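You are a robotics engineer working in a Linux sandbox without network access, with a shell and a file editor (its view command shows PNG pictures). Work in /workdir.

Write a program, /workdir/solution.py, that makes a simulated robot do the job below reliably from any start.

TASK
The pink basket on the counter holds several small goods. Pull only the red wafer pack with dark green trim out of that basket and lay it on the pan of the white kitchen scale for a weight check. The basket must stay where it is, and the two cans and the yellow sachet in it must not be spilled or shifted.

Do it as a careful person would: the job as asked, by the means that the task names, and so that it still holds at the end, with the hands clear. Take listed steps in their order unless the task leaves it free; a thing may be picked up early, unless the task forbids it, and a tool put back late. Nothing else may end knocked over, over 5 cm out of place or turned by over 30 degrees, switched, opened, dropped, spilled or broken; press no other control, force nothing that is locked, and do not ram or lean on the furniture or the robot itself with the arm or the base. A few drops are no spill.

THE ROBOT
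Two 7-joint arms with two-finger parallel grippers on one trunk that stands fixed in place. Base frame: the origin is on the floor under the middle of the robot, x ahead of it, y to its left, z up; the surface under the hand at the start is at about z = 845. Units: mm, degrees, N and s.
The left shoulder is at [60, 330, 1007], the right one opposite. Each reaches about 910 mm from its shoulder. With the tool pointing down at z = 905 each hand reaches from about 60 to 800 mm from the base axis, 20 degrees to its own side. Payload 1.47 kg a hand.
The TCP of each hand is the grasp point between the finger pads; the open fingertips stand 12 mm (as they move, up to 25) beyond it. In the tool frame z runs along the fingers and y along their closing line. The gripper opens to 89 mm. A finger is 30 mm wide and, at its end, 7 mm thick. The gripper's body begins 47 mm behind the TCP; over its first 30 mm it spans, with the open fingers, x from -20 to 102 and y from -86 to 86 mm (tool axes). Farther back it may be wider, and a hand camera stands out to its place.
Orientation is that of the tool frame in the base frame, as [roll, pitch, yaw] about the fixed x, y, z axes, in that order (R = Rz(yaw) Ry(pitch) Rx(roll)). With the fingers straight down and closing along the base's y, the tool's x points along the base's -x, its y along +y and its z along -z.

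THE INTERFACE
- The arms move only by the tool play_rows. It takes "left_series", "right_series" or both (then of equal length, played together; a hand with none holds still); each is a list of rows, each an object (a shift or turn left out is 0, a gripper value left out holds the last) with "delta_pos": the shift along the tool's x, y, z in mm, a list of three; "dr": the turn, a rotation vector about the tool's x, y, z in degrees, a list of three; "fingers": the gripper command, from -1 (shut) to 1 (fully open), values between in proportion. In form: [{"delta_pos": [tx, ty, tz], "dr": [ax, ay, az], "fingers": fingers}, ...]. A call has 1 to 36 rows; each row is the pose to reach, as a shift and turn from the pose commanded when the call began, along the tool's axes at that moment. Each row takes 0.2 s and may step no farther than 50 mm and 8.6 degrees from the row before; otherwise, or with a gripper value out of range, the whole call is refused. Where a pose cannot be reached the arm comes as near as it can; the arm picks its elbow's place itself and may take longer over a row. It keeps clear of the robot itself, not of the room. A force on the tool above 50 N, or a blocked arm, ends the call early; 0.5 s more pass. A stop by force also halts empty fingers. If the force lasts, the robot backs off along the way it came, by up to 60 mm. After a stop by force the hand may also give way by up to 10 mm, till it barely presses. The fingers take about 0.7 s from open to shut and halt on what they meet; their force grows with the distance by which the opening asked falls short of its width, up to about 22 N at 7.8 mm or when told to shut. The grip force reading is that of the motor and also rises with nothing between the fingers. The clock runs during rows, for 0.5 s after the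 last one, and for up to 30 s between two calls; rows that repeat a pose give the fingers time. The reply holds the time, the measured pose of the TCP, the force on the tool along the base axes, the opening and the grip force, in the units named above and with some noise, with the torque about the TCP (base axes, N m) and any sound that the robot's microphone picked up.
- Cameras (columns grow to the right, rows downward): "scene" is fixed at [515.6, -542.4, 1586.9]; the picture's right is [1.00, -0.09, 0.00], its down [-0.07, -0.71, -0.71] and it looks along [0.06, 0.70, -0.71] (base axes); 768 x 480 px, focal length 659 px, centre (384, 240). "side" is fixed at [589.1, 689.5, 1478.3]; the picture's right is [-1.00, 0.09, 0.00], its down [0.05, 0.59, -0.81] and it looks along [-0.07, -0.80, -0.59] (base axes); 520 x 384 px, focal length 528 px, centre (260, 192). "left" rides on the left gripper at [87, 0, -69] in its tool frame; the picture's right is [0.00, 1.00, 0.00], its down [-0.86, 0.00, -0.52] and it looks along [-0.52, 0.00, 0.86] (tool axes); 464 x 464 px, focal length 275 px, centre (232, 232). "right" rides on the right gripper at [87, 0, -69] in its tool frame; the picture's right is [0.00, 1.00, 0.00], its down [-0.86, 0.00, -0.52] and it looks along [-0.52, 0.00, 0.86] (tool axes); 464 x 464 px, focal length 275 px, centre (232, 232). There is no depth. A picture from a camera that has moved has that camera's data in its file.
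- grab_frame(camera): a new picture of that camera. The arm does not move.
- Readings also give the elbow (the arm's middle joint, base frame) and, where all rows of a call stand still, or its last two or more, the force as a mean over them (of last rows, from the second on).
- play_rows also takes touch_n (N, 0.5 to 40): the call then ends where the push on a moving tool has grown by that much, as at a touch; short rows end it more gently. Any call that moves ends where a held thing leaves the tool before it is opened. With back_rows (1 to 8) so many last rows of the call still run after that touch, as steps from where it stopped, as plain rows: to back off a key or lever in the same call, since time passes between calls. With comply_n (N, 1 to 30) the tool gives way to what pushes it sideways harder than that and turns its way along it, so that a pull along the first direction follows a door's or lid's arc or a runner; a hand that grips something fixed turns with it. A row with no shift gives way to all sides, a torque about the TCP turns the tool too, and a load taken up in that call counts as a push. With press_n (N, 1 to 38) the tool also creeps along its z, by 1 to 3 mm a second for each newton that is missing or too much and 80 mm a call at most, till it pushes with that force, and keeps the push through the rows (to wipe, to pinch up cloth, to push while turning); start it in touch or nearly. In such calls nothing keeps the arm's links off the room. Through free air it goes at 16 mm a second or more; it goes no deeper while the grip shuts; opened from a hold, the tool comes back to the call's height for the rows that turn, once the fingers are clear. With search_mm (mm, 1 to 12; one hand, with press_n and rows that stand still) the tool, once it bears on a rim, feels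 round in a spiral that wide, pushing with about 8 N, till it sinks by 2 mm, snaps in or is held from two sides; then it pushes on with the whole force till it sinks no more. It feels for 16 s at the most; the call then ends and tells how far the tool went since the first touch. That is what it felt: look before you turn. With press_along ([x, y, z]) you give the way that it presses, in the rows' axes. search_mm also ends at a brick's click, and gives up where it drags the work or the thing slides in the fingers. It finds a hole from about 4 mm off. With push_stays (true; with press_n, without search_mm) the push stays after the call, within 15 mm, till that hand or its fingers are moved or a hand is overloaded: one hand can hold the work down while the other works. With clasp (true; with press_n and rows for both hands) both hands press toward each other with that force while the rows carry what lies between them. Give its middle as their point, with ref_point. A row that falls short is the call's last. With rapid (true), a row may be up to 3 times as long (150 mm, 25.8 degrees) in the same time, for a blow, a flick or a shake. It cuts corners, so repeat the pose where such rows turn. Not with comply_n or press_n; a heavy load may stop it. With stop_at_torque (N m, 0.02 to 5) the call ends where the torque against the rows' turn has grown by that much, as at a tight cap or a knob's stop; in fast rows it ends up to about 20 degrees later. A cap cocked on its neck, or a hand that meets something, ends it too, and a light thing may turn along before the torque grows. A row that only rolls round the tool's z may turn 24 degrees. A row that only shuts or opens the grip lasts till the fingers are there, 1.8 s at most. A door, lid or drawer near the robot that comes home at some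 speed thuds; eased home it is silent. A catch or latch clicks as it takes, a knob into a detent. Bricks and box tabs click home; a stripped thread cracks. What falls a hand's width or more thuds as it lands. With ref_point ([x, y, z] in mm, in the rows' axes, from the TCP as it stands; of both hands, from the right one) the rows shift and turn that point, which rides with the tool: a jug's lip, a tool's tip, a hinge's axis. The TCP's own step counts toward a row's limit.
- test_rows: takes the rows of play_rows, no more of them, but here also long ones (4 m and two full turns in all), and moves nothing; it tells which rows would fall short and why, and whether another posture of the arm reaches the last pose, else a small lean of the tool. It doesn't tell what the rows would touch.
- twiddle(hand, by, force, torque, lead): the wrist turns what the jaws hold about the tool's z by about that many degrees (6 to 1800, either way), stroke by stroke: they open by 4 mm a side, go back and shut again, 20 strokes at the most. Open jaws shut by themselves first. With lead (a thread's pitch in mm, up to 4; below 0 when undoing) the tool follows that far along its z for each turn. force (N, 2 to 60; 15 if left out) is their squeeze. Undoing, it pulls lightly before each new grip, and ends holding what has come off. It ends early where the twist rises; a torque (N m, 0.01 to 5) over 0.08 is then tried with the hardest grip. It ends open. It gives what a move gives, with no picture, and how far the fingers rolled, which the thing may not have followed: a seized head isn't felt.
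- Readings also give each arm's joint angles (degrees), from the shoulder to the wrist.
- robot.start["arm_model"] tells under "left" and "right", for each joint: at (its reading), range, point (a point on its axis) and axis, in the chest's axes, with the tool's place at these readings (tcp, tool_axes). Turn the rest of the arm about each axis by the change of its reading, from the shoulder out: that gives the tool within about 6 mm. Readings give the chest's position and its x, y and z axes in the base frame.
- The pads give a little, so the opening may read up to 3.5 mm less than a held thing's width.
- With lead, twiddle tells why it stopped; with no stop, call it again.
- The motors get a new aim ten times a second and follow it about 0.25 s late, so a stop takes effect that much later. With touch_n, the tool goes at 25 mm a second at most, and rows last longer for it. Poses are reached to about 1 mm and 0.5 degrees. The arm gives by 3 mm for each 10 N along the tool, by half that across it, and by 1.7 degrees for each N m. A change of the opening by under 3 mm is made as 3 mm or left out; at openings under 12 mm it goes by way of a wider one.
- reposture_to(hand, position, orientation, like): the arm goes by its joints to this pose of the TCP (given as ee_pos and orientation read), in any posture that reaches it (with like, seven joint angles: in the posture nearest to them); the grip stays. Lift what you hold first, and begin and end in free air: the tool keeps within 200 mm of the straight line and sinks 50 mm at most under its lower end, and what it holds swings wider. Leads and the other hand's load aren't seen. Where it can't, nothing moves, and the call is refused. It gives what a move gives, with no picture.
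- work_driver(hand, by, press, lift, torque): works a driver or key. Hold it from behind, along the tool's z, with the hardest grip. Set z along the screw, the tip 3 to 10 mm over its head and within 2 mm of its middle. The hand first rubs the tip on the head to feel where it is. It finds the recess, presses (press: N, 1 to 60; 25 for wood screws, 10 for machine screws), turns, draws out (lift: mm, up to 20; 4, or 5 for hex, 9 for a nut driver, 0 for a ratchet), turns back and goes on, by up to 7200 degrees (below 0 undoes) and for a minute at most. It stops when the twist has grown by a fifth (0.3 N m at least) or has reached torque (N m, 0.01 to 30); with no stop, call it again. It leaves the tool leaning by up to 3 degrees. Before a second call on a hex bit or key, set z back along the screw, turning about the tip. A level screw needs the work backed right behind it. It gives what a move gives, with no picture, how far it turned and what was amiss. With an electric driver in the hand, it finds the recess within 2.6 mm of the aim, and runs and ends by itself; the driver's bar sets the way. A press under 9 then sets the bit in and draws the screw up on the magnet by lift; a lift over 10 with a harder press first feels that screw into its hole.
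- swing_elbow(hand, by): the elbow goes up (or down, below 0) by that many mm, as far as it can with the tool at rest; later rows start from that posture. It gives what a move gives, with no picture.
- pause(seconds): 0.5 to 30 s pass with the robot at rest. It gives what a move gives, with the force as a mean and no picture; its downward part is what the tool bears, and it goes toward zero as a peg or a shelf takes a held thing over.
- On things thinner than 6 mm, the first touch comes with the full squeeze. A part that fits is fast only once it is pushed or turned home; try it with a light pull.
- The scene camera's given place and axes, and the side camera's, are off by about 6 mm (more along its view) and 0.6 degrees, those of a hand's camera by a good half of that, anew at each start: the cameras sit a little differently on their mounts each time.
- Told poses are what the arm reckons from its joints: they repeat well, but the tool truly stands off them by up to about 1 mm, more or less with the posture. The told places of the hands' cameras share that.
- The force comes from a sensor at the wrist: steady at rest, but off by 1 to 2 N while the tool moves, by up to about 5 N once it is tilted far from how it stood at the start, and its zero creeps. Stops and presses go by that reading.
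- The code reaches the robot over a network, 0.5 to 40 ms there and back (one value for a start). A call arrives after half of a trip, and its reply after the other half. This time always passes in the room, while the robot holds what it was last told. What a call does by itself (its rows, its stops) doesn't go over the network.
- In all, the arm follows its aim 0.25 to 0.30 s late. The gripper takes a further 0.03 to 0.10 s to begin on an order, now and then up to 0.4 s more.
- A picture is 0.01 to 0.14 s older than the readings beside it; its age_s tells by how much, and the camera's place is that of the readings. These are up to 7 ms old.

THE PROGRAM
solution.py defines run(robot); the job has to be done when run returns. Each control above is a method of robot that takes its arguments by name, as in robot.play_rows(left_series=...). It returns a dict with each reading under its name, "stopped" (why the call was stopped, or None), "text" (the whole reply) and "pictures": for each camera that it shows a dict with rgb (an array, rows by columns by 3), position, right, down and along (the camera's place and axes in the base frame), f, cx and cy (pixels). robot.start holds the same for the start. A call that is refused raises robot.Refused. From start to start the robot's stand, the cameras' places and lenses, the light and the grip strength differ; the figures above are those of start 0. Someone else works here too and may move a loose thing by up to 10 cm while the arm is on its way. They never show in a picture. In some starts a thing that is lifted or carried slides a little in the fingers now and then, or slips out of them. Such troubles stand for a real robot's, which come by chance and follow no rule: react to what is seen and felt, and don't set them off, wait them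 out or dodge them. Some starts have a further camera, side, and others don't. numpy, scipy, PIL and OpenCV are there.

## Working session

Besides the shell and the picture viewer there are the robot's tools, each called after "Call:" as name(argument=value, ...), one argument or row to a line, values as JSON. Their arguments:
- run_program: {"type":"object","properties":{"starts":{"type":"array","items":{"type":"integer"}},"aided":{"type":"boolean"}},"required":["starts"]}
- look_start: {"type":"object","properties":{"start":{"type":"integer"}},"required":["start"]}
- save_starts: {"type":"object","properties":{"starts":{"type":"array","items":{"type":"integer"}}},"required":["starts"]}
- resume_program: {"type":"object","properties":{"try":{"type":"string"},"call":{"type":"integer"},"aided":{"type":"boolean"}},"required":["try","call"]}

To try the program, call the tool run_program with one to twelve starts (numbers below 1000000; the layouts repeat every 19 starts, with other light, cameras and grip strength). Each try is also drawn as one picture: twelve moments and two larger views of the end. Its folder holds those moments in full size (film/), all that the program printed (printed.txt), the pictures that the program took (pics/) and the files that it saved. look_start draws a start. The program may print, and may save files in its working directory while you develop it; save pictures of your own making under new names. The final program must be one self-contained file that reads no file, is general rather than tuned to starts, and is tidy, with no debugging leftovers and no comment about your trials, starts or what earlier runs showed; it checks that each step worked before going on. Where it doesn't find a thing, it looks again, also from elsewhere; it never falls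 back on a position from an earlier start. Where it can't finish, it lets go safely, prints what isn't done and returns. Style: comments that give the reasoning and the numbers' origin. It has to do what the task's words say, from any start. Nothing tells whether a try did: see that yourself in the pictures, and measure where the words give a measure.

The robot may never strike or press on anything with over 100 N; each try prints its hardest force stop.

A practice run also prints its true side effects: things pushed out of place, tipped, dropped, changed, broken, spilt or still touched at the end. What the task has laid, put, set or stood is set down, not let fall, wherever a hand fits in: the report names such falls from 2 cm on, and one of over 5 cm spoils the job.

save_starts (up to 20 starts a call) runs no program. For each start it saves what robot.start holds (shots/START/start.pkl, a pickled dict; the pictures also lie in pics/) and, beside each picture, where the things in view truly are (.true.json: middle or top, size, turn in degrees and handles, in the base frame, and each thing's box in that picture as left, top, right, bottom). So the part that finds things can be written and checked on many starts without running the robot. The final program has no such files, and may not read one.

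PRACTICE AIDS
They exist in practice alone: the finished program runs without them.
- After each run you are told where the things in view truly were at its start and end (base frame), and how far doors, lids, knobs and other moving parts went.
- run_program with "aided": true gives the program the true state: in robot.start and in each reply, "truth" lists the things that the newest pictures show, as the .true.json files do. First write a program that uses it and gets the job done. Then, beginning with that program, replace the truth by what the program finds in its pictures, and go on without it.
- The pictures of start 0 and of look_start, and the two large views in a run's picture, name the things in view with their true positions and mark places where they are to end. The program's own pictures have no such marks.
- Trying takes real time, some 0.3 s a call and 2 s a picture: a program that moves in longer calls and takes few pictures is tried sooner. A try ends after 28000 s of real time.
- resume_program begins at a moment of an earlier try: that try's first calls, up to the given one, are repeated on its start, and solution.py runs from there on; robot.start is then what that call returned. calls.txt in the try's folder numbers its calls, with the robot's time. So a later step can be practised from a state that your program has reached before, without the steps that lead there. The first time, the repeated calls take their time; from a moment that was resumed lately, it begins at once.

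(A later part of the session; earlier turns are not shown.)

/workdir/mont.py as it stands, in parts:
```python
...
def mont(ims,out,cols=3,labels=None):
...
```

View /tmp/a.png

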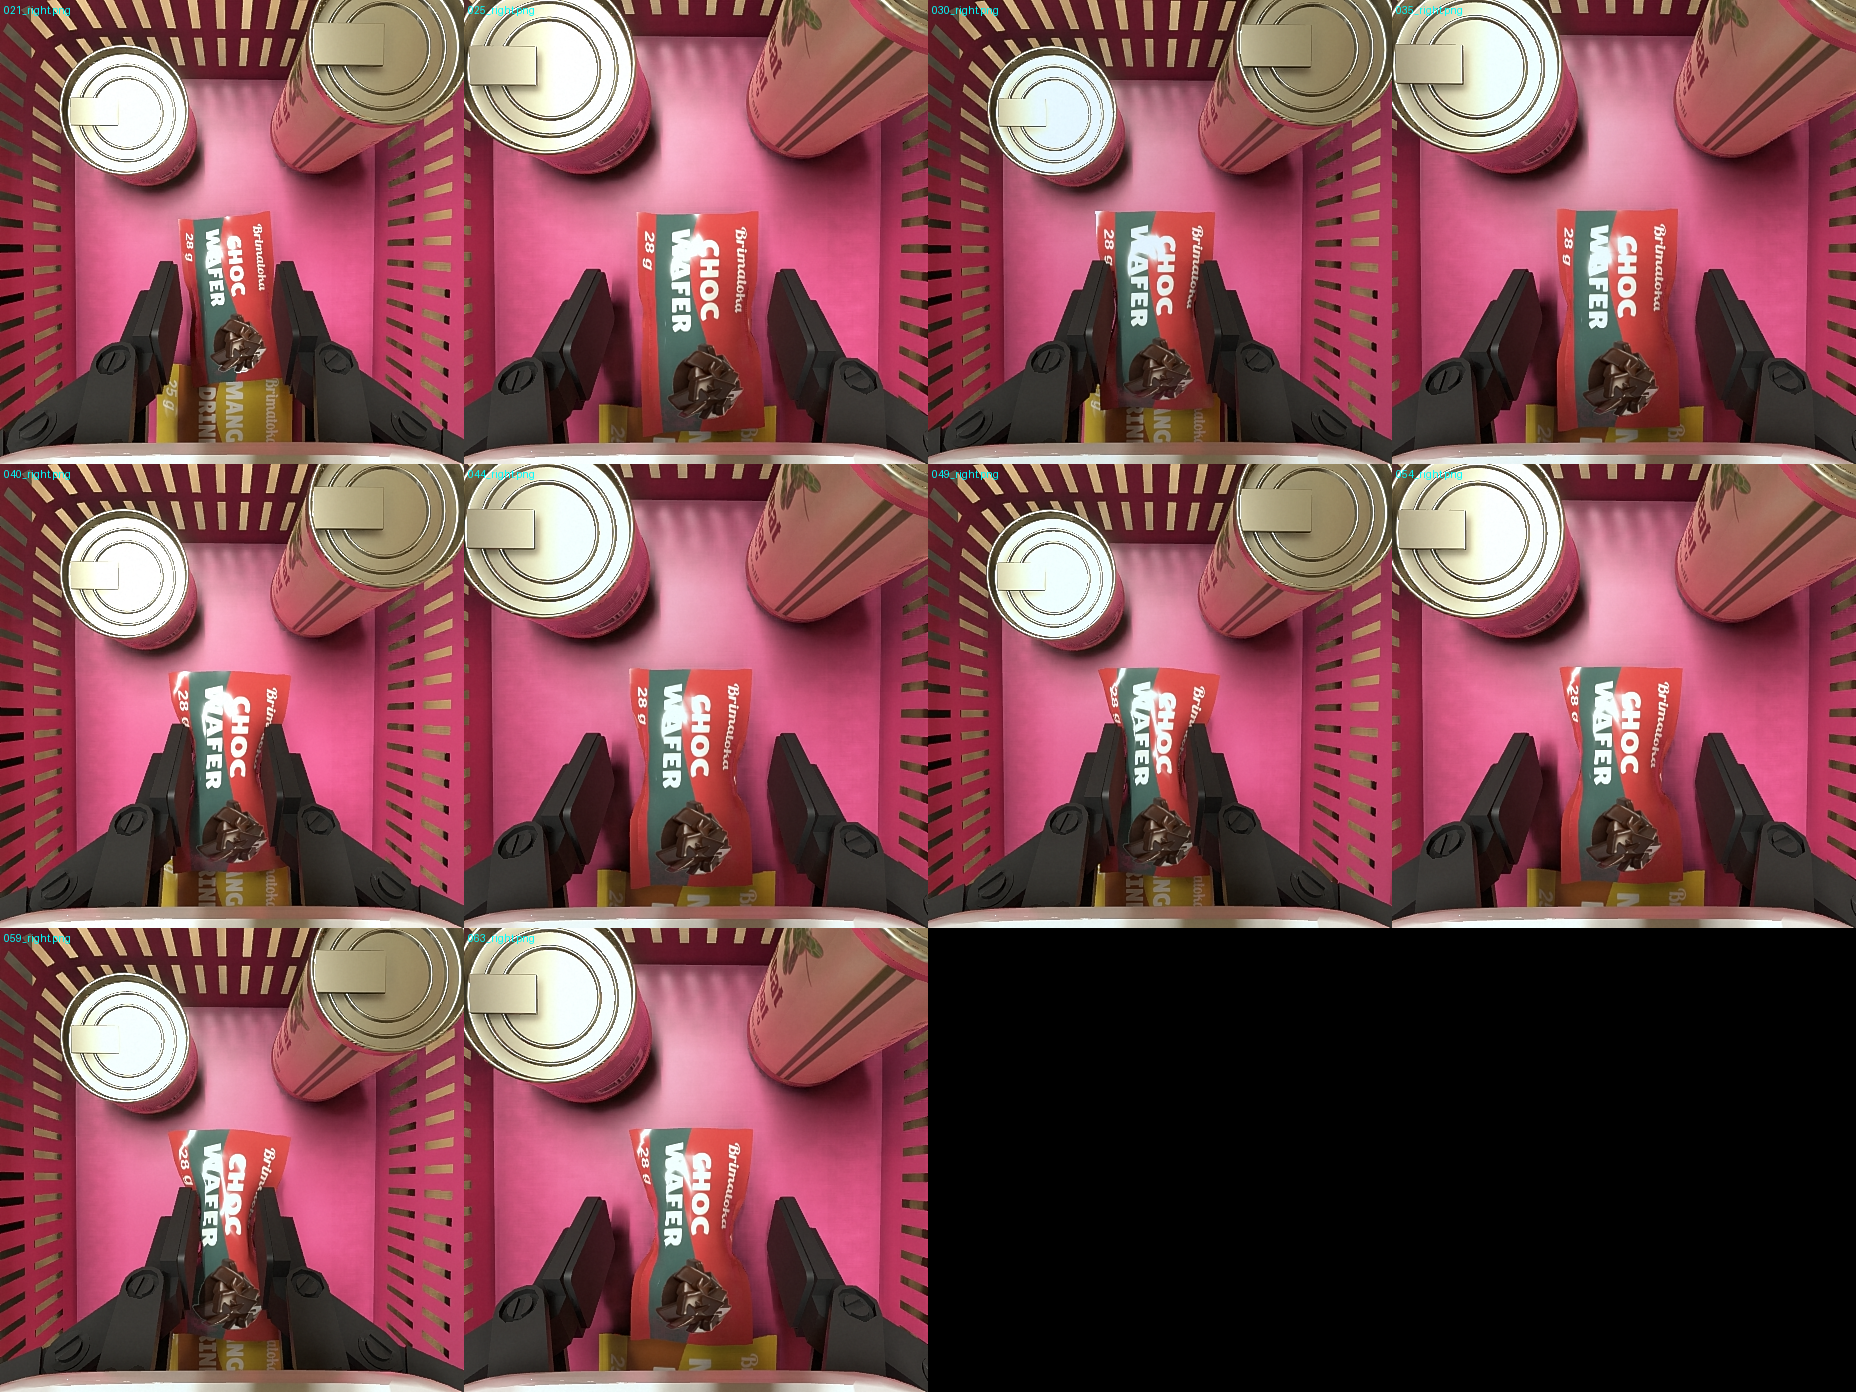

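```bash
cd /workdir; ls; cat base.py; cat solution.py; ls runs | head -80; cat common.py mont.py
```

```text
base.py
common.py
mont.py
pics
runs
shots
solution.py
start0
import numpy as np, pickle
from scipy.spatial.transform import Rotation as Rot

def tool_axes(heading, lean):
    h, l = np.radians(heading), np.radians(lean)
    u = np.array([np.cos(h), np.sin(h), 0]); up = np.array([0, 0, 1.])
    z = np.sin(l)*u - np.cos(l)*up
    x = np.cos(l)*u + np.sin(l)*up
    return np.column_stack([x, np.cross(z, x), z])

class Arm:
    def __init__(s, robot, side):
        s.robot, s.side, s.r = robot, side, robot.start
    @property
    def pos(s): return np.array(s.r[s.side+'_ee_pos'])
    @property
    def R(s): return Rot.from_euler('xyz', s.r[s.side+'_orientation'], degrees=True).as_matrix()
    def rows(s, p, R, step=35, turn=7.5, width=None):
        d = s.R.T @ (np.array(p) - s.pos)
        w = Rot.from_matrix(s.R.T @ R).as_rotvec(degrees=True)
        n = int(max(1, np.ceil(np.linalg.norm(d)/step), np.ceil(np.linalg.norm(w)/turn)))
        rows = [dict(delta_pos=(d*k/n).tolist(), dr=(w*k/n).tolist()) for k in range(1, n+1)]
        if width is not None:
            for r in rows: r['fingers'] = width/44.5-1
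        return rows
    def move(s, p, R, step=35, turn=7.5, width=None, tag='', **kw):
        s.r = s.robot.play_rows(**{s.side+'_series': s.rows(p, R, step, turn, width)}, **kw)
        s.show(tag, p)
    def show(s, tag, p=None):
        r = s.r
        print(tag, 't', r['t'], 'want', None if p is None else np.round(p,1), 'pos', s.pos, r[s.side+'_orientation'], 'F', r[s.side+'_force'], 'w', r[s.side+'_width'], r[s.side+'_gripper_force'], 'j', r[s.side+'_joint angles'], 'elbow', r[s.side+'_elbow'], 'stop', r['stopped'], list(r['pictures']))

LOG=[]
import numpy as np, pickle
from scipy.spatial.transform import Rotation as Rot

def tool_axes(heading, lean):
    h, l = np.radians(heading), np.radians(lean)
    u = np.array([np.cos(h), np.sin(h), 0]); up = np.array([0, 0, 1.])
    z = np.sin(l)*u - np.cos(l)*up
    x = np.cos(l)*u + np.sin(l)*up
    return np.column_stack([x, np.cross(z, x), z])

class Arm:
    def __init__(s, robot, side):
        s.robot, s.side, s.r = robot, side, robot.start
    @property
    def pos(s): return np.array(s.r[s.side+'_ee_pos'])
    @property
    def R(s): return Rot.from_euler('xyz', s.r[s.side+'_orientation'], degrees=True).as_matrix()
    def rows(s, p, R, step=35, turn=7.5, width=None):
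        d = s.R.T @ (np.array(p) - s.pos)
        w = Rot.from_matrix(s.R.T @ R).as_rotvec(degrees=True)
        n = int(max(1, np.ceil(np.linalg.norm(d)/step), np.ceil(np.linalg.norm(w)/turn)))
        rows = [dict(delta_pos=(d*k/n).tolist(), dr=(w*k/n).tolist()) for k in range(1, n+1)]
        if width is not None:
            for r in rows: r['fingers'] = width/44.5-1
        return rows
    def move(s, p, R, step=35, turn=7.5, width=None, tag='', **kw):
        s.r = s.robot.play_rows(**{s.side+'_series': s.rows(p, R, step, turn, width)}, **kw)
        s.show(tag, p)
    def show(s, tag, p=None):
        r = s.r
        print(tag, 't', r['t'], 'want', None if p is None else np.round(p,1), 'pos', s.pos, r[s.side+'_orientation'], 'F', r[s.side+'_force'], 'w', r[s.side+'_width'], r[s.side+'_gripper_force'], 'j', r[s.side+'_joint angles'], 'elbow', r[s.side+'_elbow'], 'stop', r['stopped'], list(r['pictures']))

LOG=[]
def run(robot):
    T = {}
    def upd(r):
        for t in r.get('truth') or []: T[t['name']] = t
    def look(cam, tag):
        r = robot.grab_frame(camera=cam); upd(r)
        LOG.append((tag, cam, r['pictures'][cam], dict(T), {k:v for k,v in r.items() if k not in('pictures','truth')}))
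        pickle.dump(LOG, open('log.pkl','wb'))
    upd(robot.start)
    for cam,pic in robot.start['pictures'].items(): LOG.append(('start',cam,pic,dict(T),{k:v for k,v in robot.start.items() if k not in('pictures','truth')}))
    Arm.show = lambda s, tag, p=None: upd(s.r)
    l = Arm(robot, 'left'); l.move([300, 450, 1180], l.R)
    a = Arm(robot, 'right')
    def pair(c, z, tag, base=60):
        h = np.degrees(np.arctan2(c[1]+330, c[0]-60)); R = tool_axes(h, 31)
        u = np.array([np.cos(np.radians(h)), np.sin(np.radians(h)), 0])
        cam = np.array([c[0], c[1], z]) - 0.22*(z-860)*u
        p = cam - R@[87,0,-69]
        for s in (-.5,.5):
            a.move(p + s*base*R[:,1], R, width=89); look('right', tag)
    pack = lambda: np.array(T['wafer pack']['centre'])
    g = np.array(T['kitchen scale pan']['top'])
    pair(g-[18,0,0], 1300, 'scale')
    pair(T['pink basket']['centre'], 1300, 'basket')
    pair(pack(), 1170, 'pack')
    L = 25
    R = tool_axes(90, L)
    for z in (960, 900, 900):
        p = pack()-[0,2,0]; a.move([p[0], p[1], z], R, width=76); look('right', 'hover')
    a.move([p[0], p[1], 862], R, step=2, touch_n=2.5); look('right', 'touch')
    p[2] = a.pos[2]+8.5
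    a.move(p, R); a.move(p, R, width=26); look('right', 'gripped')
    a.move([p[0], p[1], 970], R, step=15); look('right', 'lifted')
    k = int(round(robot.start['right_ee_pos'][2]*10)) % 7
    bx = T['pink basket']['centre'][0]
    x = bx + [45, 70, 90, 105, 120, 140, 170][k]
    f = (x-p[0])/(g[0]-p[0]); q = p + f*(g-p)
    R = tool_axes(25, L)
    a.move([q[0], q[1], 970], R, step=25); look('right', 'carried')
    a.move(a.pos, a.R, width=60)
    a.move(a.pos+[0,0,100], a.R); look('right', 'dropped')
    pair(pack(), 1170, 'fallen'); look('scene', 'fallen')
    print(x-bx, T['wafer pack'].get('corners'))
002_start0
003_start0
004_start0
005_start1
005_start10
005_start11
005_start12
005_start2
005_start3
005_start4
005_start5
005_start6
005_start7
005_start8
005_start9
006_start1
007_start13
007_start14
007_start15
007_start16
007_start17
007_start18
007_start19
007_start20
007_start21
007_start22
007_start23
007_start24
import json,glob,pickle,os
import numpy as np
def truth(s):
    out={}
    for f in sorted(glob.glob(f'shots/{s}/pics/*.true.json')):
        for t in json.load(open(f))['things']:
            key=t['name']
            if key in out and out[key].get('centre')!=t.get('centre'): key=key+str(t.get('centre'))
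            out.setdefault(key,t)
    return out
def start(s): return pickle.load(open(f'shots/{s}/start.pkl','rb'))
import sys,pickle
from PIL import Image,ImageDraw
def mont(ims,out,cols=3,labels=None):
    w=max(i.width for i in ims);h=max(i.height for i in ims)
    rows=(len(ims)+cols-1)//cols
    W=Image.new('RGB',(w*cols,h*rows))
    for i,im in enumerate(ims):
        im=im.copy()
        if labels: ImageDraw.Draw(im).text((4,4),labels[i],fill=(0,255,255))
        W.paste(im,(w*(i%cols),h*(i//cols)))
    W.save(out)
if __name__=='__main__':
    out=sys.argv[1]; cols=int(sys.argv[2]); fs=sys.argv[3:]
    mont([Image.open(f).convert('RGB') for f in fs],out,cols,[f[-30:] for f in fs])
```

View /workdir/start0/pics/000_scene.png

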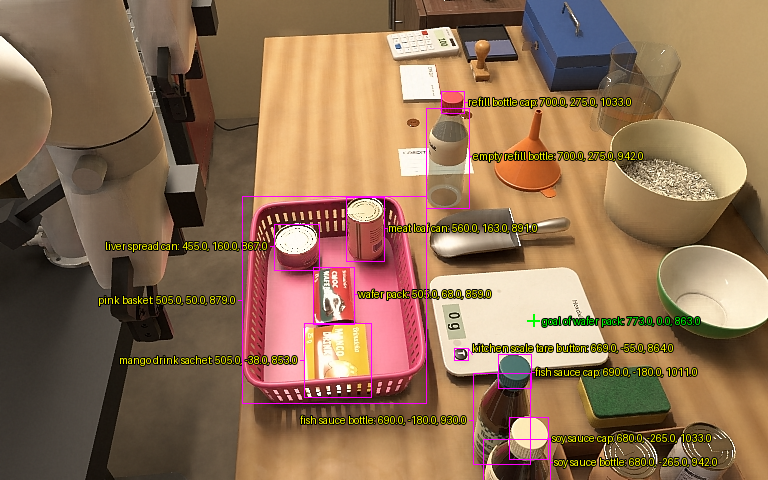

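```bash
cd /workdir; cat > view7.py <<'E'
import pickle,sys
from PIL import Image
from mont import mont
s=int(sys.argv[1])
L=pickle.load(open(f'runs/007_start{s}/log.pkl','rb'))
ims=[];lab=[]
for tag,cam,p,T,r in L:
    if cam=='right' and tag!='start':
        ims.append(Image.fromarray(p['rgb'])); lab.append(f"{tag} t={r['t']}")
    print(tag,cam,r['t'],T['wafer pack'].get('centre'))
mont(ims,f'/tmp/v{s}.png',4,lab)
E
python3 view7.py 15; for s in 17 23 14 21; do echo $s; python3 view7.py $s | cut -c1-70 | sed -n '9,20p'; done
```

```text
start scene 0.0 [505.0, 18.0, 859.0]
start right 0.0 [505.0, 18.0, 859.0]
start left 0.0 [505.0, 18.0, 859.0]
start side 0.0 [505.0, 18.0, 859.0]
17
23
14
21Traceback (most recent call last):
  File "/workdir/view7.py", line 9, in <module>
    ims.append(Image.fromarray(p['rgb'])); lab.append(f"{tag} t={r['t']}")
                                                                 ~^^^^^
KeyError: 't'
Traceback (most recent call last):
  File "/workdir/view7.py", line 9, in <module>
    ims.append(Image.fromarray(p['rgb'])); lab.append(f"{tag} t={r['t']}")
                                                                 ~^^^^^
KeyError: 't'
Traceback (most recent call last):
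  File "/workdir/view7.py", line 9, in <module>
    ims.append(Image.fromarray(p['rgb'])); lab.append(f"{tag} t={r['t']}")
                                                                 ~^^^^^
KeyError: 't'
Traceback (most recent call last):
  File "/workdir/view7.py", line 9, in <module>
    ims.append(Image.fromarray(p['rgb'])); lab.append(f"{tag} t={r['t']}")
                                                                 ~^^^^^
KeyError: 't'
Traceback (most recent call last):
  File "/workdir/view7.py", line 9, in <module>
    ims.append(Image.fromarray(p['rgb'])); lab.append(f"{tag} t={r['t']}")
                                                                 ~^^^^^
KeyError: 't'
```

View /tmp/v15.png

```text
The path /tmp/v15.png does not exist. Please provide a valid path.
```

```bash
cd /workdir; cat > view7.py <<'E'
import pickle,sys
from PIL import Image
from mont import mont
s=int(sys.argv[1])
L=pickle.load(open(f'runs/007_start{s}/log.pkl','rb'))
ims=[];lab=[]
for tag,cam,p,T,r in L:
    if cam=='right' and tag!='start':
        ims.append(Image.fromarray(p['rgb'])); lab.append(f"{tag}")
    print(tag,cam,T['wafer pack'].get('centre'))
mont(ims,f'/tmp/v{s}.png',4,lab)
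print(L[-1][4]); print({k:v for k,v in L[-2][2].items() if k!='rgb'})
E
python3 view7.py 15; for s in 17 23 14 21; do echo $s; python3 view7.py $s | cut -c1-70 | sed -n '8,20p'; done; cat runs/007_start15/calls.txt; ls runs/007_start15
```

```text
start scene [505.0, 18.0, 859.0]
start right [505.0, 18.0, 859.0]
start left [505.0, 18.0, 859.0]
start side [505.0, 18.0, 859.0]
scale right [505.0, 18.0, 859.0]
scale right [505.0, 18.0, 859.0]
basket right [505.0, 18.0, 859.0]
basket right [505.0, 18.0, 859.0]
pack right [505.0, 18.0, 859.0]
pack right [505.0, 18.0, 859.0]
hover right [505.0, 18.0, 859.0]
hover right [552.0, 25.0, 859.0]
hover right [552.0, 25.0, 859.0]
touch right [552.0, 25.0, 859.0]
gripped right [551.0, 25.0, 858.0]
lifted right [551.0, 25.0, 858.0]
carried right [551.0, 25.0, 858.0]
dropped right [551.0, 25.0, 858.0]
fallen right [551.0, 25.0, 858.0]
fallen right [551.0, 25.0, 858.0]
fallen scene [551.0, 25.0, 858.0]
{'stopped': None, 'text': 'taken', 'taken': ''}
{'position': array([ 512.8,  -41.1, 1168.8]), 'right': array([ 5.876e-01, -8.092e-01,  4.000e-04]), 'down': array([-0.8092, -0.5876,  0.0028]), 'along': array([-0.0021, -0.0019, -1.    ]), 'f': 274.7, 'cx': 232.0, 'cy': 232.0, 'age_s': 0.048}
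17
basket right [505.0, 18.0, 859.0]
pack right [505.0, 18.0, 859.0]
pack right [505.0, 18.0, 859.0]
hover right [505.0, 18.0, 859.0]
hover right [542.0, 27.0, 859.0]
hover right [542.0, 27.0, 859.0]
touch right [542.0, 27.0, 859.0]
gripped right [543.0, 28.0, 858.0]
lifted right [541.0, 28.0, 858.0]
carried right [541.0, 28.0, 858.0]
dropped right [541.0, 28.0, 858.0]
fallen right [541.0, 28.0, 858.0]
fallen right [541.0, 28.0, 858.0]
23
basket right [455.0, 18.0, 859.0]
pack right [455.0, 18.0, 859.0]
pack right [455.0, 18.0, 859.0]
hover right [455.0, 18.0, 859.0]
hover right [484.0, 25.0, 859.0]
hover right [484.0, 25.0, 859.0]
touch right [484.0, 25.0, 859.0]
gripped right [484.0, 27.0, 858.0]
lifted right [487.0, 25.0, 858.0]
carried right [487.0, 25.0, 858.0]
dropped right [487.0, 25.0, 858.0]
fallen right [487.0, 25.0, 858.0]
fallen right [487.0, 25.0, 858.0]
14
basket right [505.0, 18.0, 859.0]
pack right [505.0, 18.0, 859.0]
pack right [505.0, 18.0, 859.0]
hover right [505.0, 18.0, 859.0]
hover right [505.0, 18.0, 859.0]
hover right [505.0, 18.0, 859.0]
touch right [505.0, 18.0, 859.0]
gripped right [505.0, 19.0, 858.0]
lifted right [506.0, 11.0, 861.0]
carried right [505.0, 8.0, 858.0]
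dropped right [505.0, 8.0, 858.0]
fallen right [505.0, 8.0, 858.0]
fallen right [505.0, 8.0, 858.0]
21
basket right [505.0, 18.0, 859.0]
pack right [505.0, 18.0, 859.0]
pack right [505.0, 18.0, 859.0]
hover right [505.0, 18.0, 859.0]
hover right [505.0, 18.0, 859.0]
hover right [505.0, 18.0, 859.0]
touch right [505.0, 18.0, 859.0]
gripped right [505.0, 20.0, 858.0]
lifted right [506.0, 2.0, 859.0]
carried right [506.0, 2.0, 859.0]
dropped right [506.0, 2.0, 859.0]
fallen right [506.0, 2.0, 859.0]
fallen right [506.0, 2.0, 859.0]
1 2.5 s play_rows
2 7.6 s play_rows
3 7.6 s grab_frame
4 8.7 s play_rows
5 8.7 s grab_frame
6 10.9 s play_rows
7 11.0 s grab_frame
8 12.0 s play_rows
9 12.0 s grab_frame
10 13.6 s play_rows
11 13.6 s grab_frame
12 14.7 s play_rows
13 14.7 s grab_frame
14 16.8 s play_rows
15 16.9 s grab_frame
16 17.9 s play_rows
17 17.9 s grab_frame
18 19.1 s play_rows
19 19.1 s grab_frame
20 21.2 s play_rows
21 21.2 s grab_frame
22 22.1 s play_rows
23 23.4 s play_rows
24 23.4 s grab_frame
25 25.0 s play_rows
26 25.0 s grab_frame
27 27.5 s play_rows
28 27.5 s grab_frame
29 28.7 s play_rows
30 29.9 s play_rows
31 29.9 s grab_frame
32 31.7 s play_rows
33 31.7 s grab_frame
34 32.8 s play_rows
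35 32.8 s grab_frame
36 32.9 s grab_frame
calls.txt
film
film.png
log.pkl
pics
printed.txt
solution.py
```

View /tmp/v15.png

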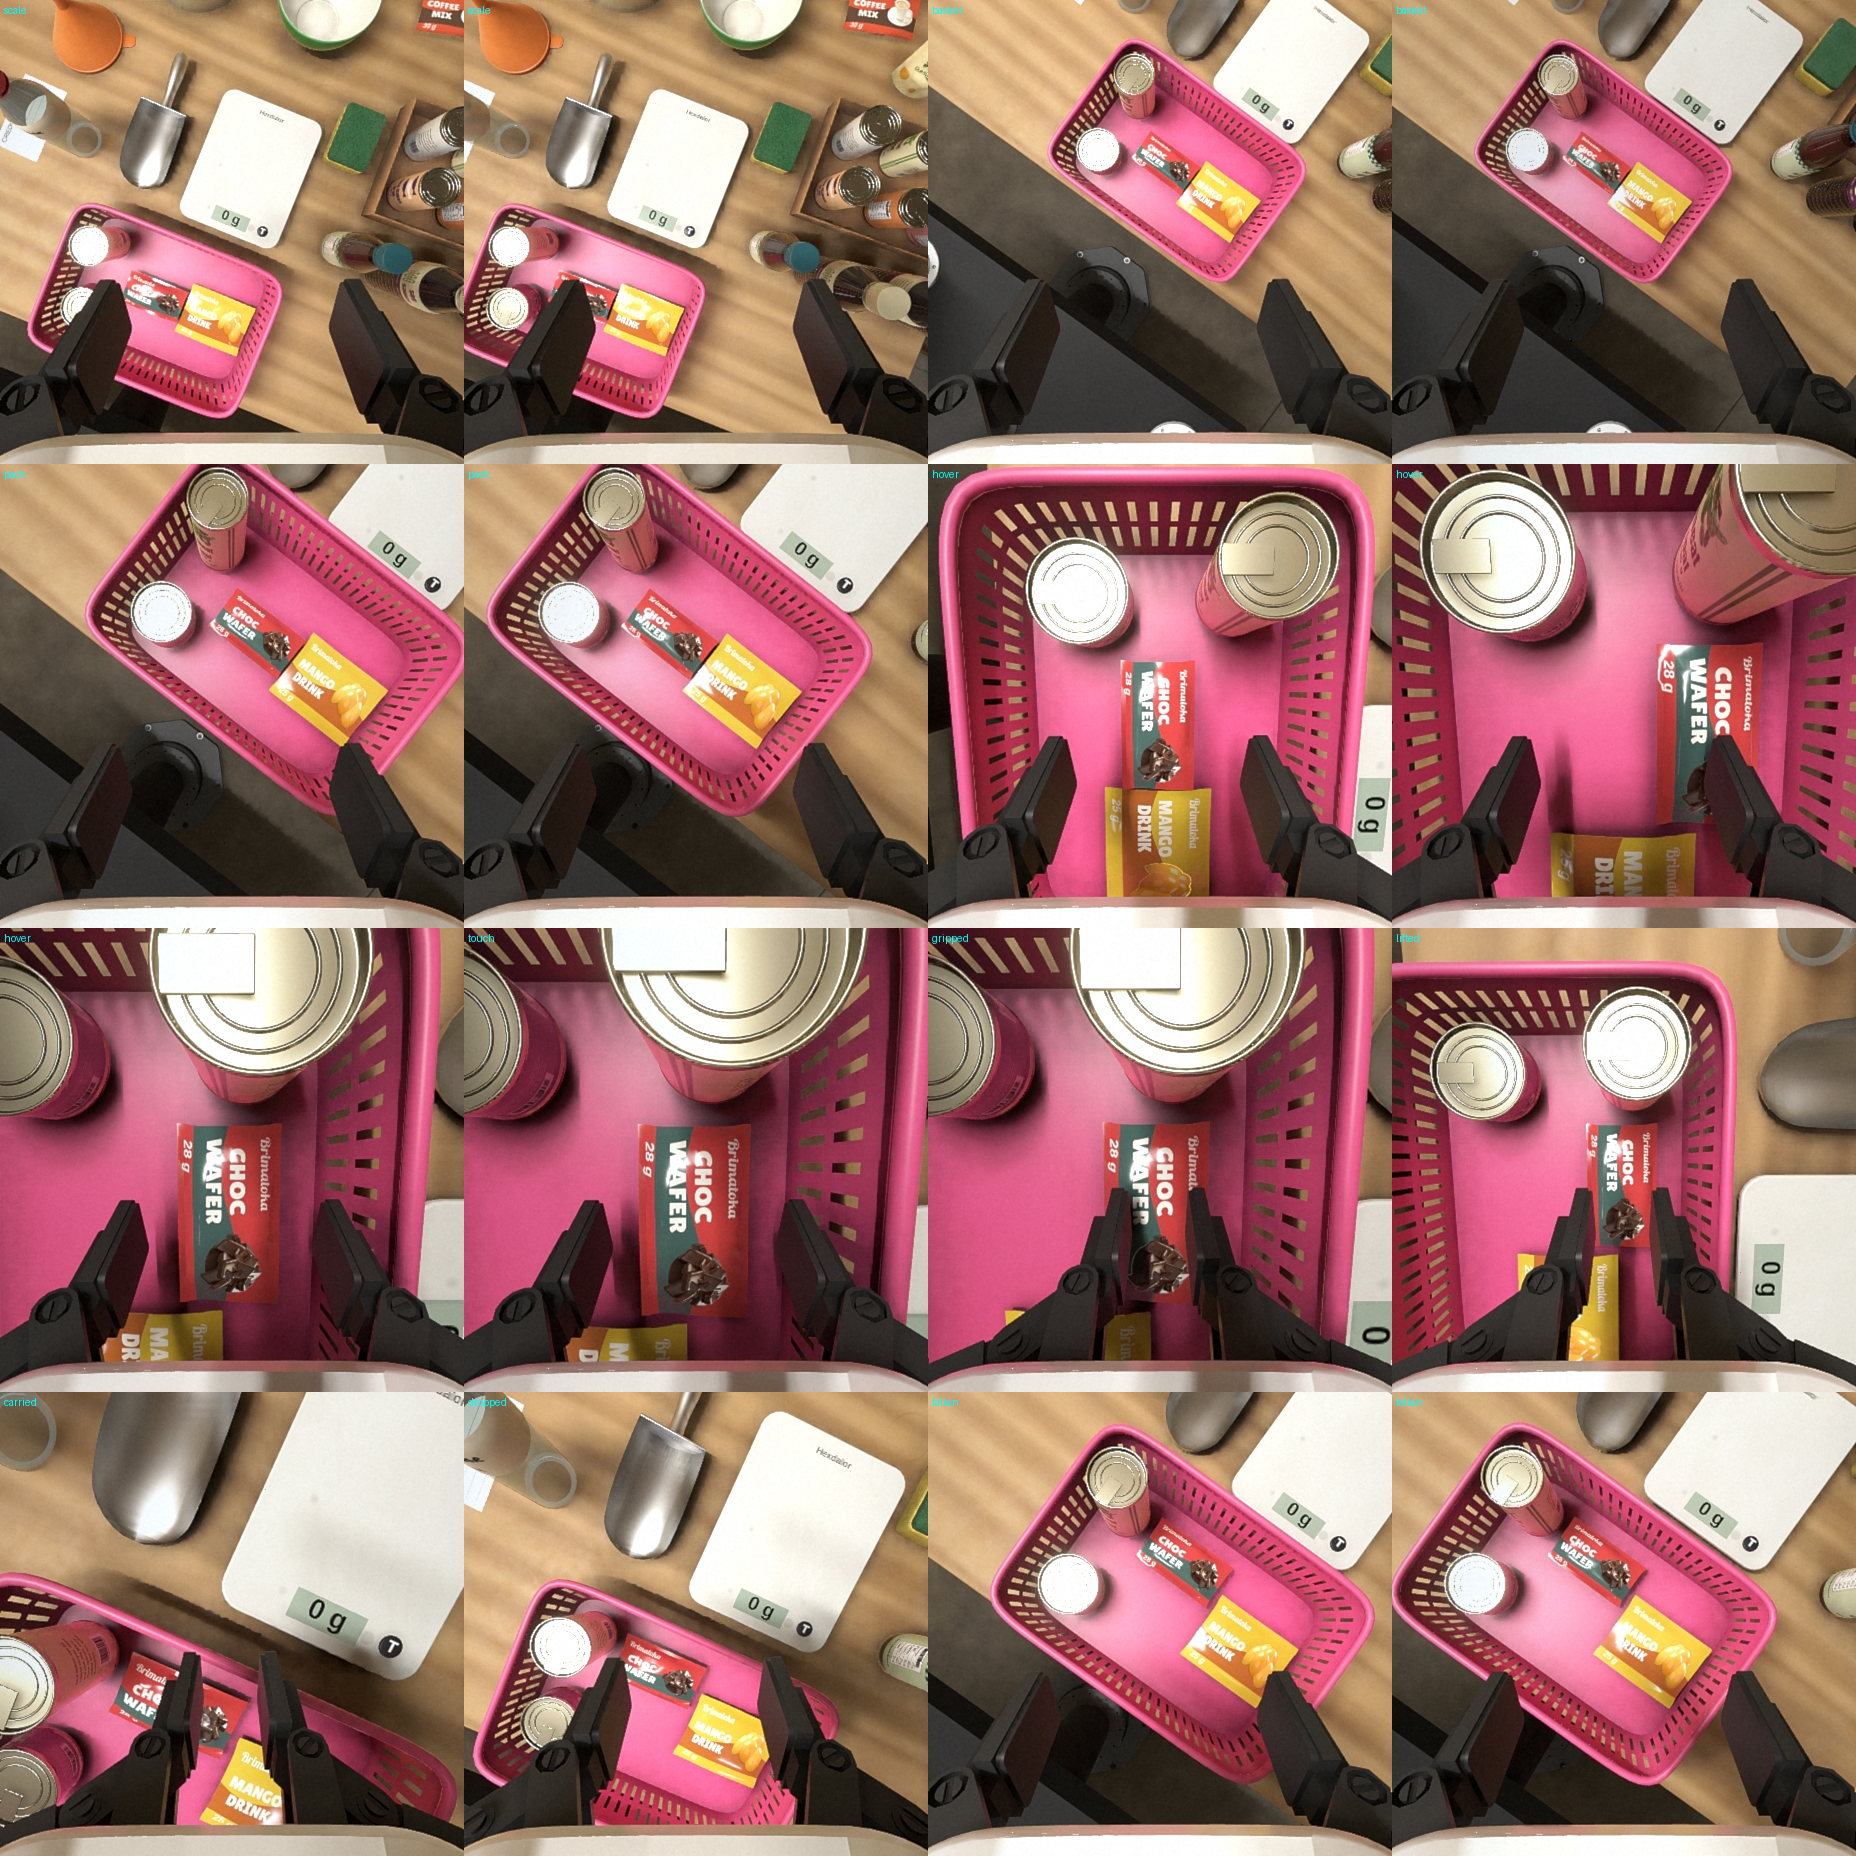

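```bash
cd /workdir; cat > /tmp/t.py <<'E'
import pickle,numpy as np
for s in range(13,25):
    L=pickle.load(open(f'runs/007_start{s}/log.pkl','rb'))
    out=[]
    for tag,cam,p,T,r in L:
        if tag in('hover','touch','gripped'): out.append((tag[0],round(p['position'][2],1)))
    print(s,out)
E
python3 /tmp/t.py; python3 view7.py 14 >/dev/null; python3 - <<'E'
from PIL import Image
im=Image.open('/tmp/v14.png').crop((0,928,1856,1392)); 
im2=Image.open('/tmp/v21.png').crop((0,928,1856,1392)); 
W=Image.new('RGB',(1856,928)); W.paste(im,(0,0)); W.paste(im2,(0,464)); W.save('/tmp/a.png')
E
```

```text
13 [('h', np.float64(1057.3)), ('h', np.float64(999.5)), ('h', np.float64(998.9)), ('t', np.float64(970.0)), ('g', np.float64(978.2))]
14 [('h', np.float64(1060.3)), ('h', np.float64(997.3)), ('h', np.float64(999.4)), ('t', np.float64(969.2)), ('g', np.float64(978.2))]
15 [('h', np.float64(1057.7)), ('h', np.float64(998.8)), ('h', np.float64(999.2)), ('t', np.float64(988.5)), ('g', np.float64(996.5))]
16 [('h', np.float64(1057.8)), ('h', np.float64(999.2)), ('h', np.float64(999.4)), ('t', np.float64(969.4)), ('g', np.float64(978.2))]
17 [('h', np.float64(1057.9)), ('h', np.float64(999.2)), ('h', np.float64(998.4)), ('t', np.float64(976.2)), ('g', np.float64(985.2))]
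18 [('h', np.float64(1059.2)), ('h', np.float64(998.5)), ('h', np.float64(998.9)), ('t', np.float64(969.9)), ('g', np.float64(979.0))]
19 [('h', np.float64(1058.9)), ('h', np.float64(999.5)), ('h', np.float64(998.9)), ('t', np.float64(969.2)), ('g', np.float64(978.5))]
20 [('h', np.float64(1058.8)), ('h', np.float64(999.1)), ('h', np.float64(999.0)), ('t', np.float64(969.8)), ('g', np.float64(978.7))]
21 [('h', np.float64(1059.8)), ('h', np.float64(998.4)), ('h', np.float64(999.4)), ('t', np.float64(970.1)), ('g', np.float64(979.4))]
22 [('h', np.float64(1059.4)), ('h', np.float64(999.0)), ('h', np.float64(999.4)), ('t', np.float64(970.2)), ('g', np.float64(978.8))]
23 [('h', np.float64(1059.4)), ('h', np.float64(998.2)), ('h', np.float64(998.9)), ('t', np.float64(970.0)), ('g', np.float64(978.5))]
24 [('h', np.float64(1059.6)), ('h', np.float64(998.5)), ('h', np.float64(998.6)), ('t', np.float64(969.9)), ('g', np.float64(978.0))]
```

View /tmp/a.png

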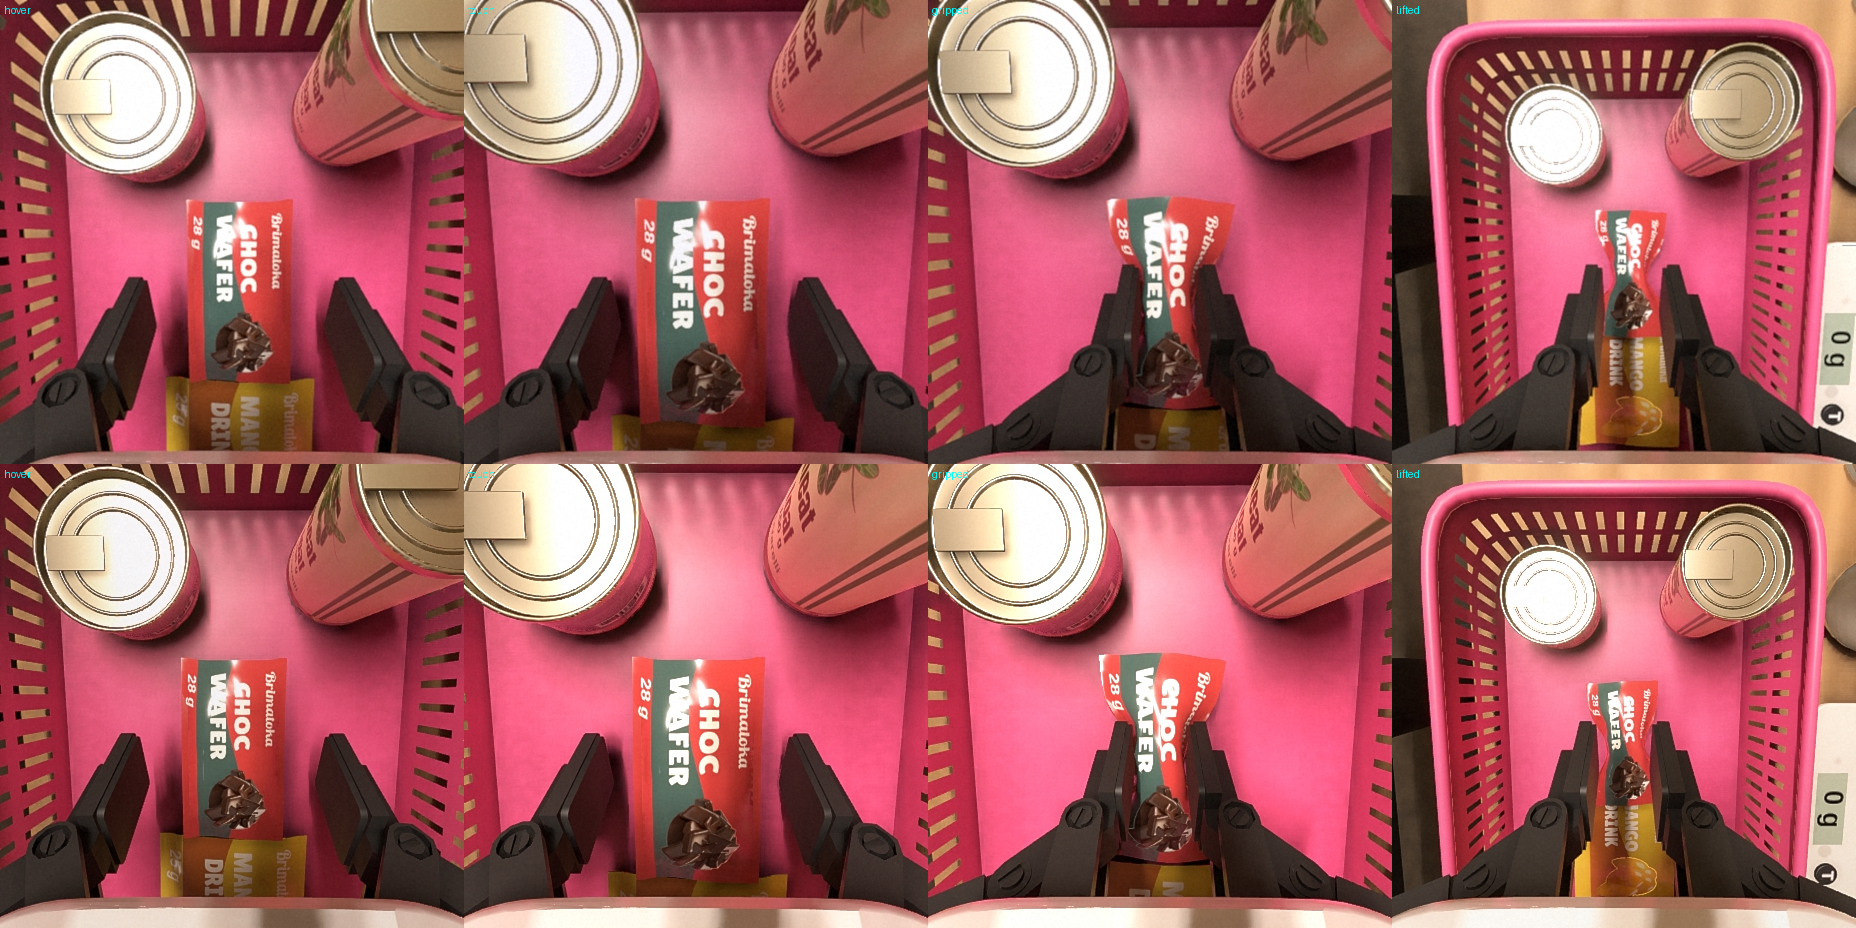

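```bash
cd /workdir; cat > probe_head.py <<'E'
import numpy as np, pickle
from scipy.spatial.transform import Rotation as Rot

def tool_axes(heading, lean, roll=0):
    h, l = np.radians(heading), np.radians(lean)
    u = np.array([np.cos(h), np.sin(h), 0]); up = np.array([0, 0, 1.])
    z = np.sin(l)*u - np.cos(l)*up
    x = np.cos(l)*u + np.sin(l)*up
    return Rot.from_rotvec(np.radians(roll)*u).as_matrix() @ np.column_stack([x, np.cross(z, x), z])
def ext(w): return 12 + np.sqrt(55**2 - (35.465 - (88.9-w)/2)**2) - 42.04
class Arm:
    def __init__(s, robot, side):
        s.robot, s.side, s.r = robot, side, robot.start
    @property
    def pos(s): return np.array(s.r[s.side+'_ee_pos'])
    @property
    def R(s): return Rot.from_euler('xyz', s.r[s.side+'_orientation'], degrees=True).as_matrix()
    def rows(s, p, R, step=35, turn=7.5, width=None):
        d = s.R.T @ (np.array(p) - s.pos)
        w = Rot.from_matrix(s.R.T @ R).as_rotvec(degrees=True)
        n = int(min(36, max(1, np.ceil(np.linalg.norm(d)/step), np.ceil(np.linalg.norm(w)/turn))))
        rows = [dict(delta_pos=(d*k/n).tolist(), dr=(w*k/n).tolist()) for k in range(1, n+1)]
        if width is not None:
            for r in rows: r['fingers'] = width/44.5-1
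        return rows
    def move(s, p, R, step=35, turn=7.5, width=None, **kw):
        s.r = s.robot.play_rows(**{s.side+'_series': s.rows(p, R, step, turn, width)}, **kw)
        if s.r['stopped']: print('  stop', s.r['stopped'][:60], s.pos)
LOG=[]; T={}
def upd(r):
    for t in r.get('truth') or []: T[t['name']] = t
def mklook(robot):
    upd(robot.start)
    def look(cam, tag):
        r = robot.grab_frame(camera=cam); upd(r)
        LOG.append((tag, cam, r['pictures'][cam], dict(T), {}))
        pickle.dump(LOG, open('log.pkl','wb'))
        print(tag, T['wafer pack']['centre'], end='; ')
    return look
pack = lambda: np.array(T['wafer pack']['centre'])
E
cat probe_head.py > solution.py; cat >> solution.py <<'E'
def run(robot):
    look = mklook(robot)
    l = Arm(robot, 'left'); l.move([300, 450, 1180], l.R)
    a = Arm(robot, 'right')
    g = np.array(T['kitchen scale pan']['top']); b = np.array(T['pink basket']['centre'])
    L = 25
    R = tool_axes(90, L)
    W = 20
    for attempt in range(3):
        for z in (990, 900):
            p = pack()-[0,2,0]; a.move([p[0], p[1], z], R, width=74); look('right', 'hover')
        off = pack()[0]-b[0]
        if off > 22:
            p = pack()
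            if off > 42:   # top drag
                Rr = tool_axes(90, L, -20)
                if Rr[0,2] < 0: Rr = tool_axes(90, L, 20)
                tip = np.array([p[0]+8, p[1], 857.])
                tcp = tip - Rr@[-15, 0, ext(0)]
                a.move(tcp+[0,0,60], Rr, width=0); a.move(tcp, Rr, step=3, touch_n=3); print('F', a.r['right_force']); look('right','pressed')
                a.move(a.pos-[off-5,0,0], Rr, step=5); print('F', a.r['right_force']); look('right','dragged')
            else:
                Rr = tool_axes(90, L, -20)
                if Rr[0,2] < 0: Rr = tool_axes(90, L, 20)
                sgn = np.sign(Rr[0,1])
                tip = np.array([p[0]+27.5+5, p[1], 849.])
                tcp = tip - Rr@[-15, sgn*37, ext(74)]
                a.move(tcp+[0,0,50], Rr); a.move(tcp-[0,0,4], Rr, step=2, touch_n=2.5); print('want', tcp.round(1)); look('right','pressed')
                a.move(a.pos+[0,0,3], Rr)
                a.move(a.pos-[off,0,0], Rr, step=5); look('right','dragged')
            a.move(a.pos+[0,0,60], Rr); look('right','raked')
            for z in (960, 900):
                p = pack()-[0,2,0]; a.move([p[0], p[1], z], R, width=74); look('right', 'hover')
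        p = pack()-[0,2,0]; a.move([p[0], p[1], 900], R)
        a.move([p[0], p[1], 862], R, step=2, touch_n=2.5)
        p[2] = a.pos[2]+8.5
        a.move(p, R); a.move(p, R, width=W); look('right', 'gripped')
        held = True
        for z in (905, 935, 970):
            a.move([p[0], p[1], z], R, step=15); look('right', 'lifted')
        if pack()[2] > 900: break
        W -= 6
    R = tool_axes(22, L)
    a.move(a.pos, R); look('right', 'turned')
    a.move([g[0], g[1], 970], R, step=25); look('right', 'carried')
    a.move([g[0], g[1], 905], R, step=15)
    a.move([g[0], g[1], 880], R, step=2, touch_n=2)
    a.move(a.pos+[0,0,2], R); a.move(a.pos, R, width=76)
    a.move(a.pos+[-30,-10,120], R); look('right', 'end')
E
```

```text
(no output)
```

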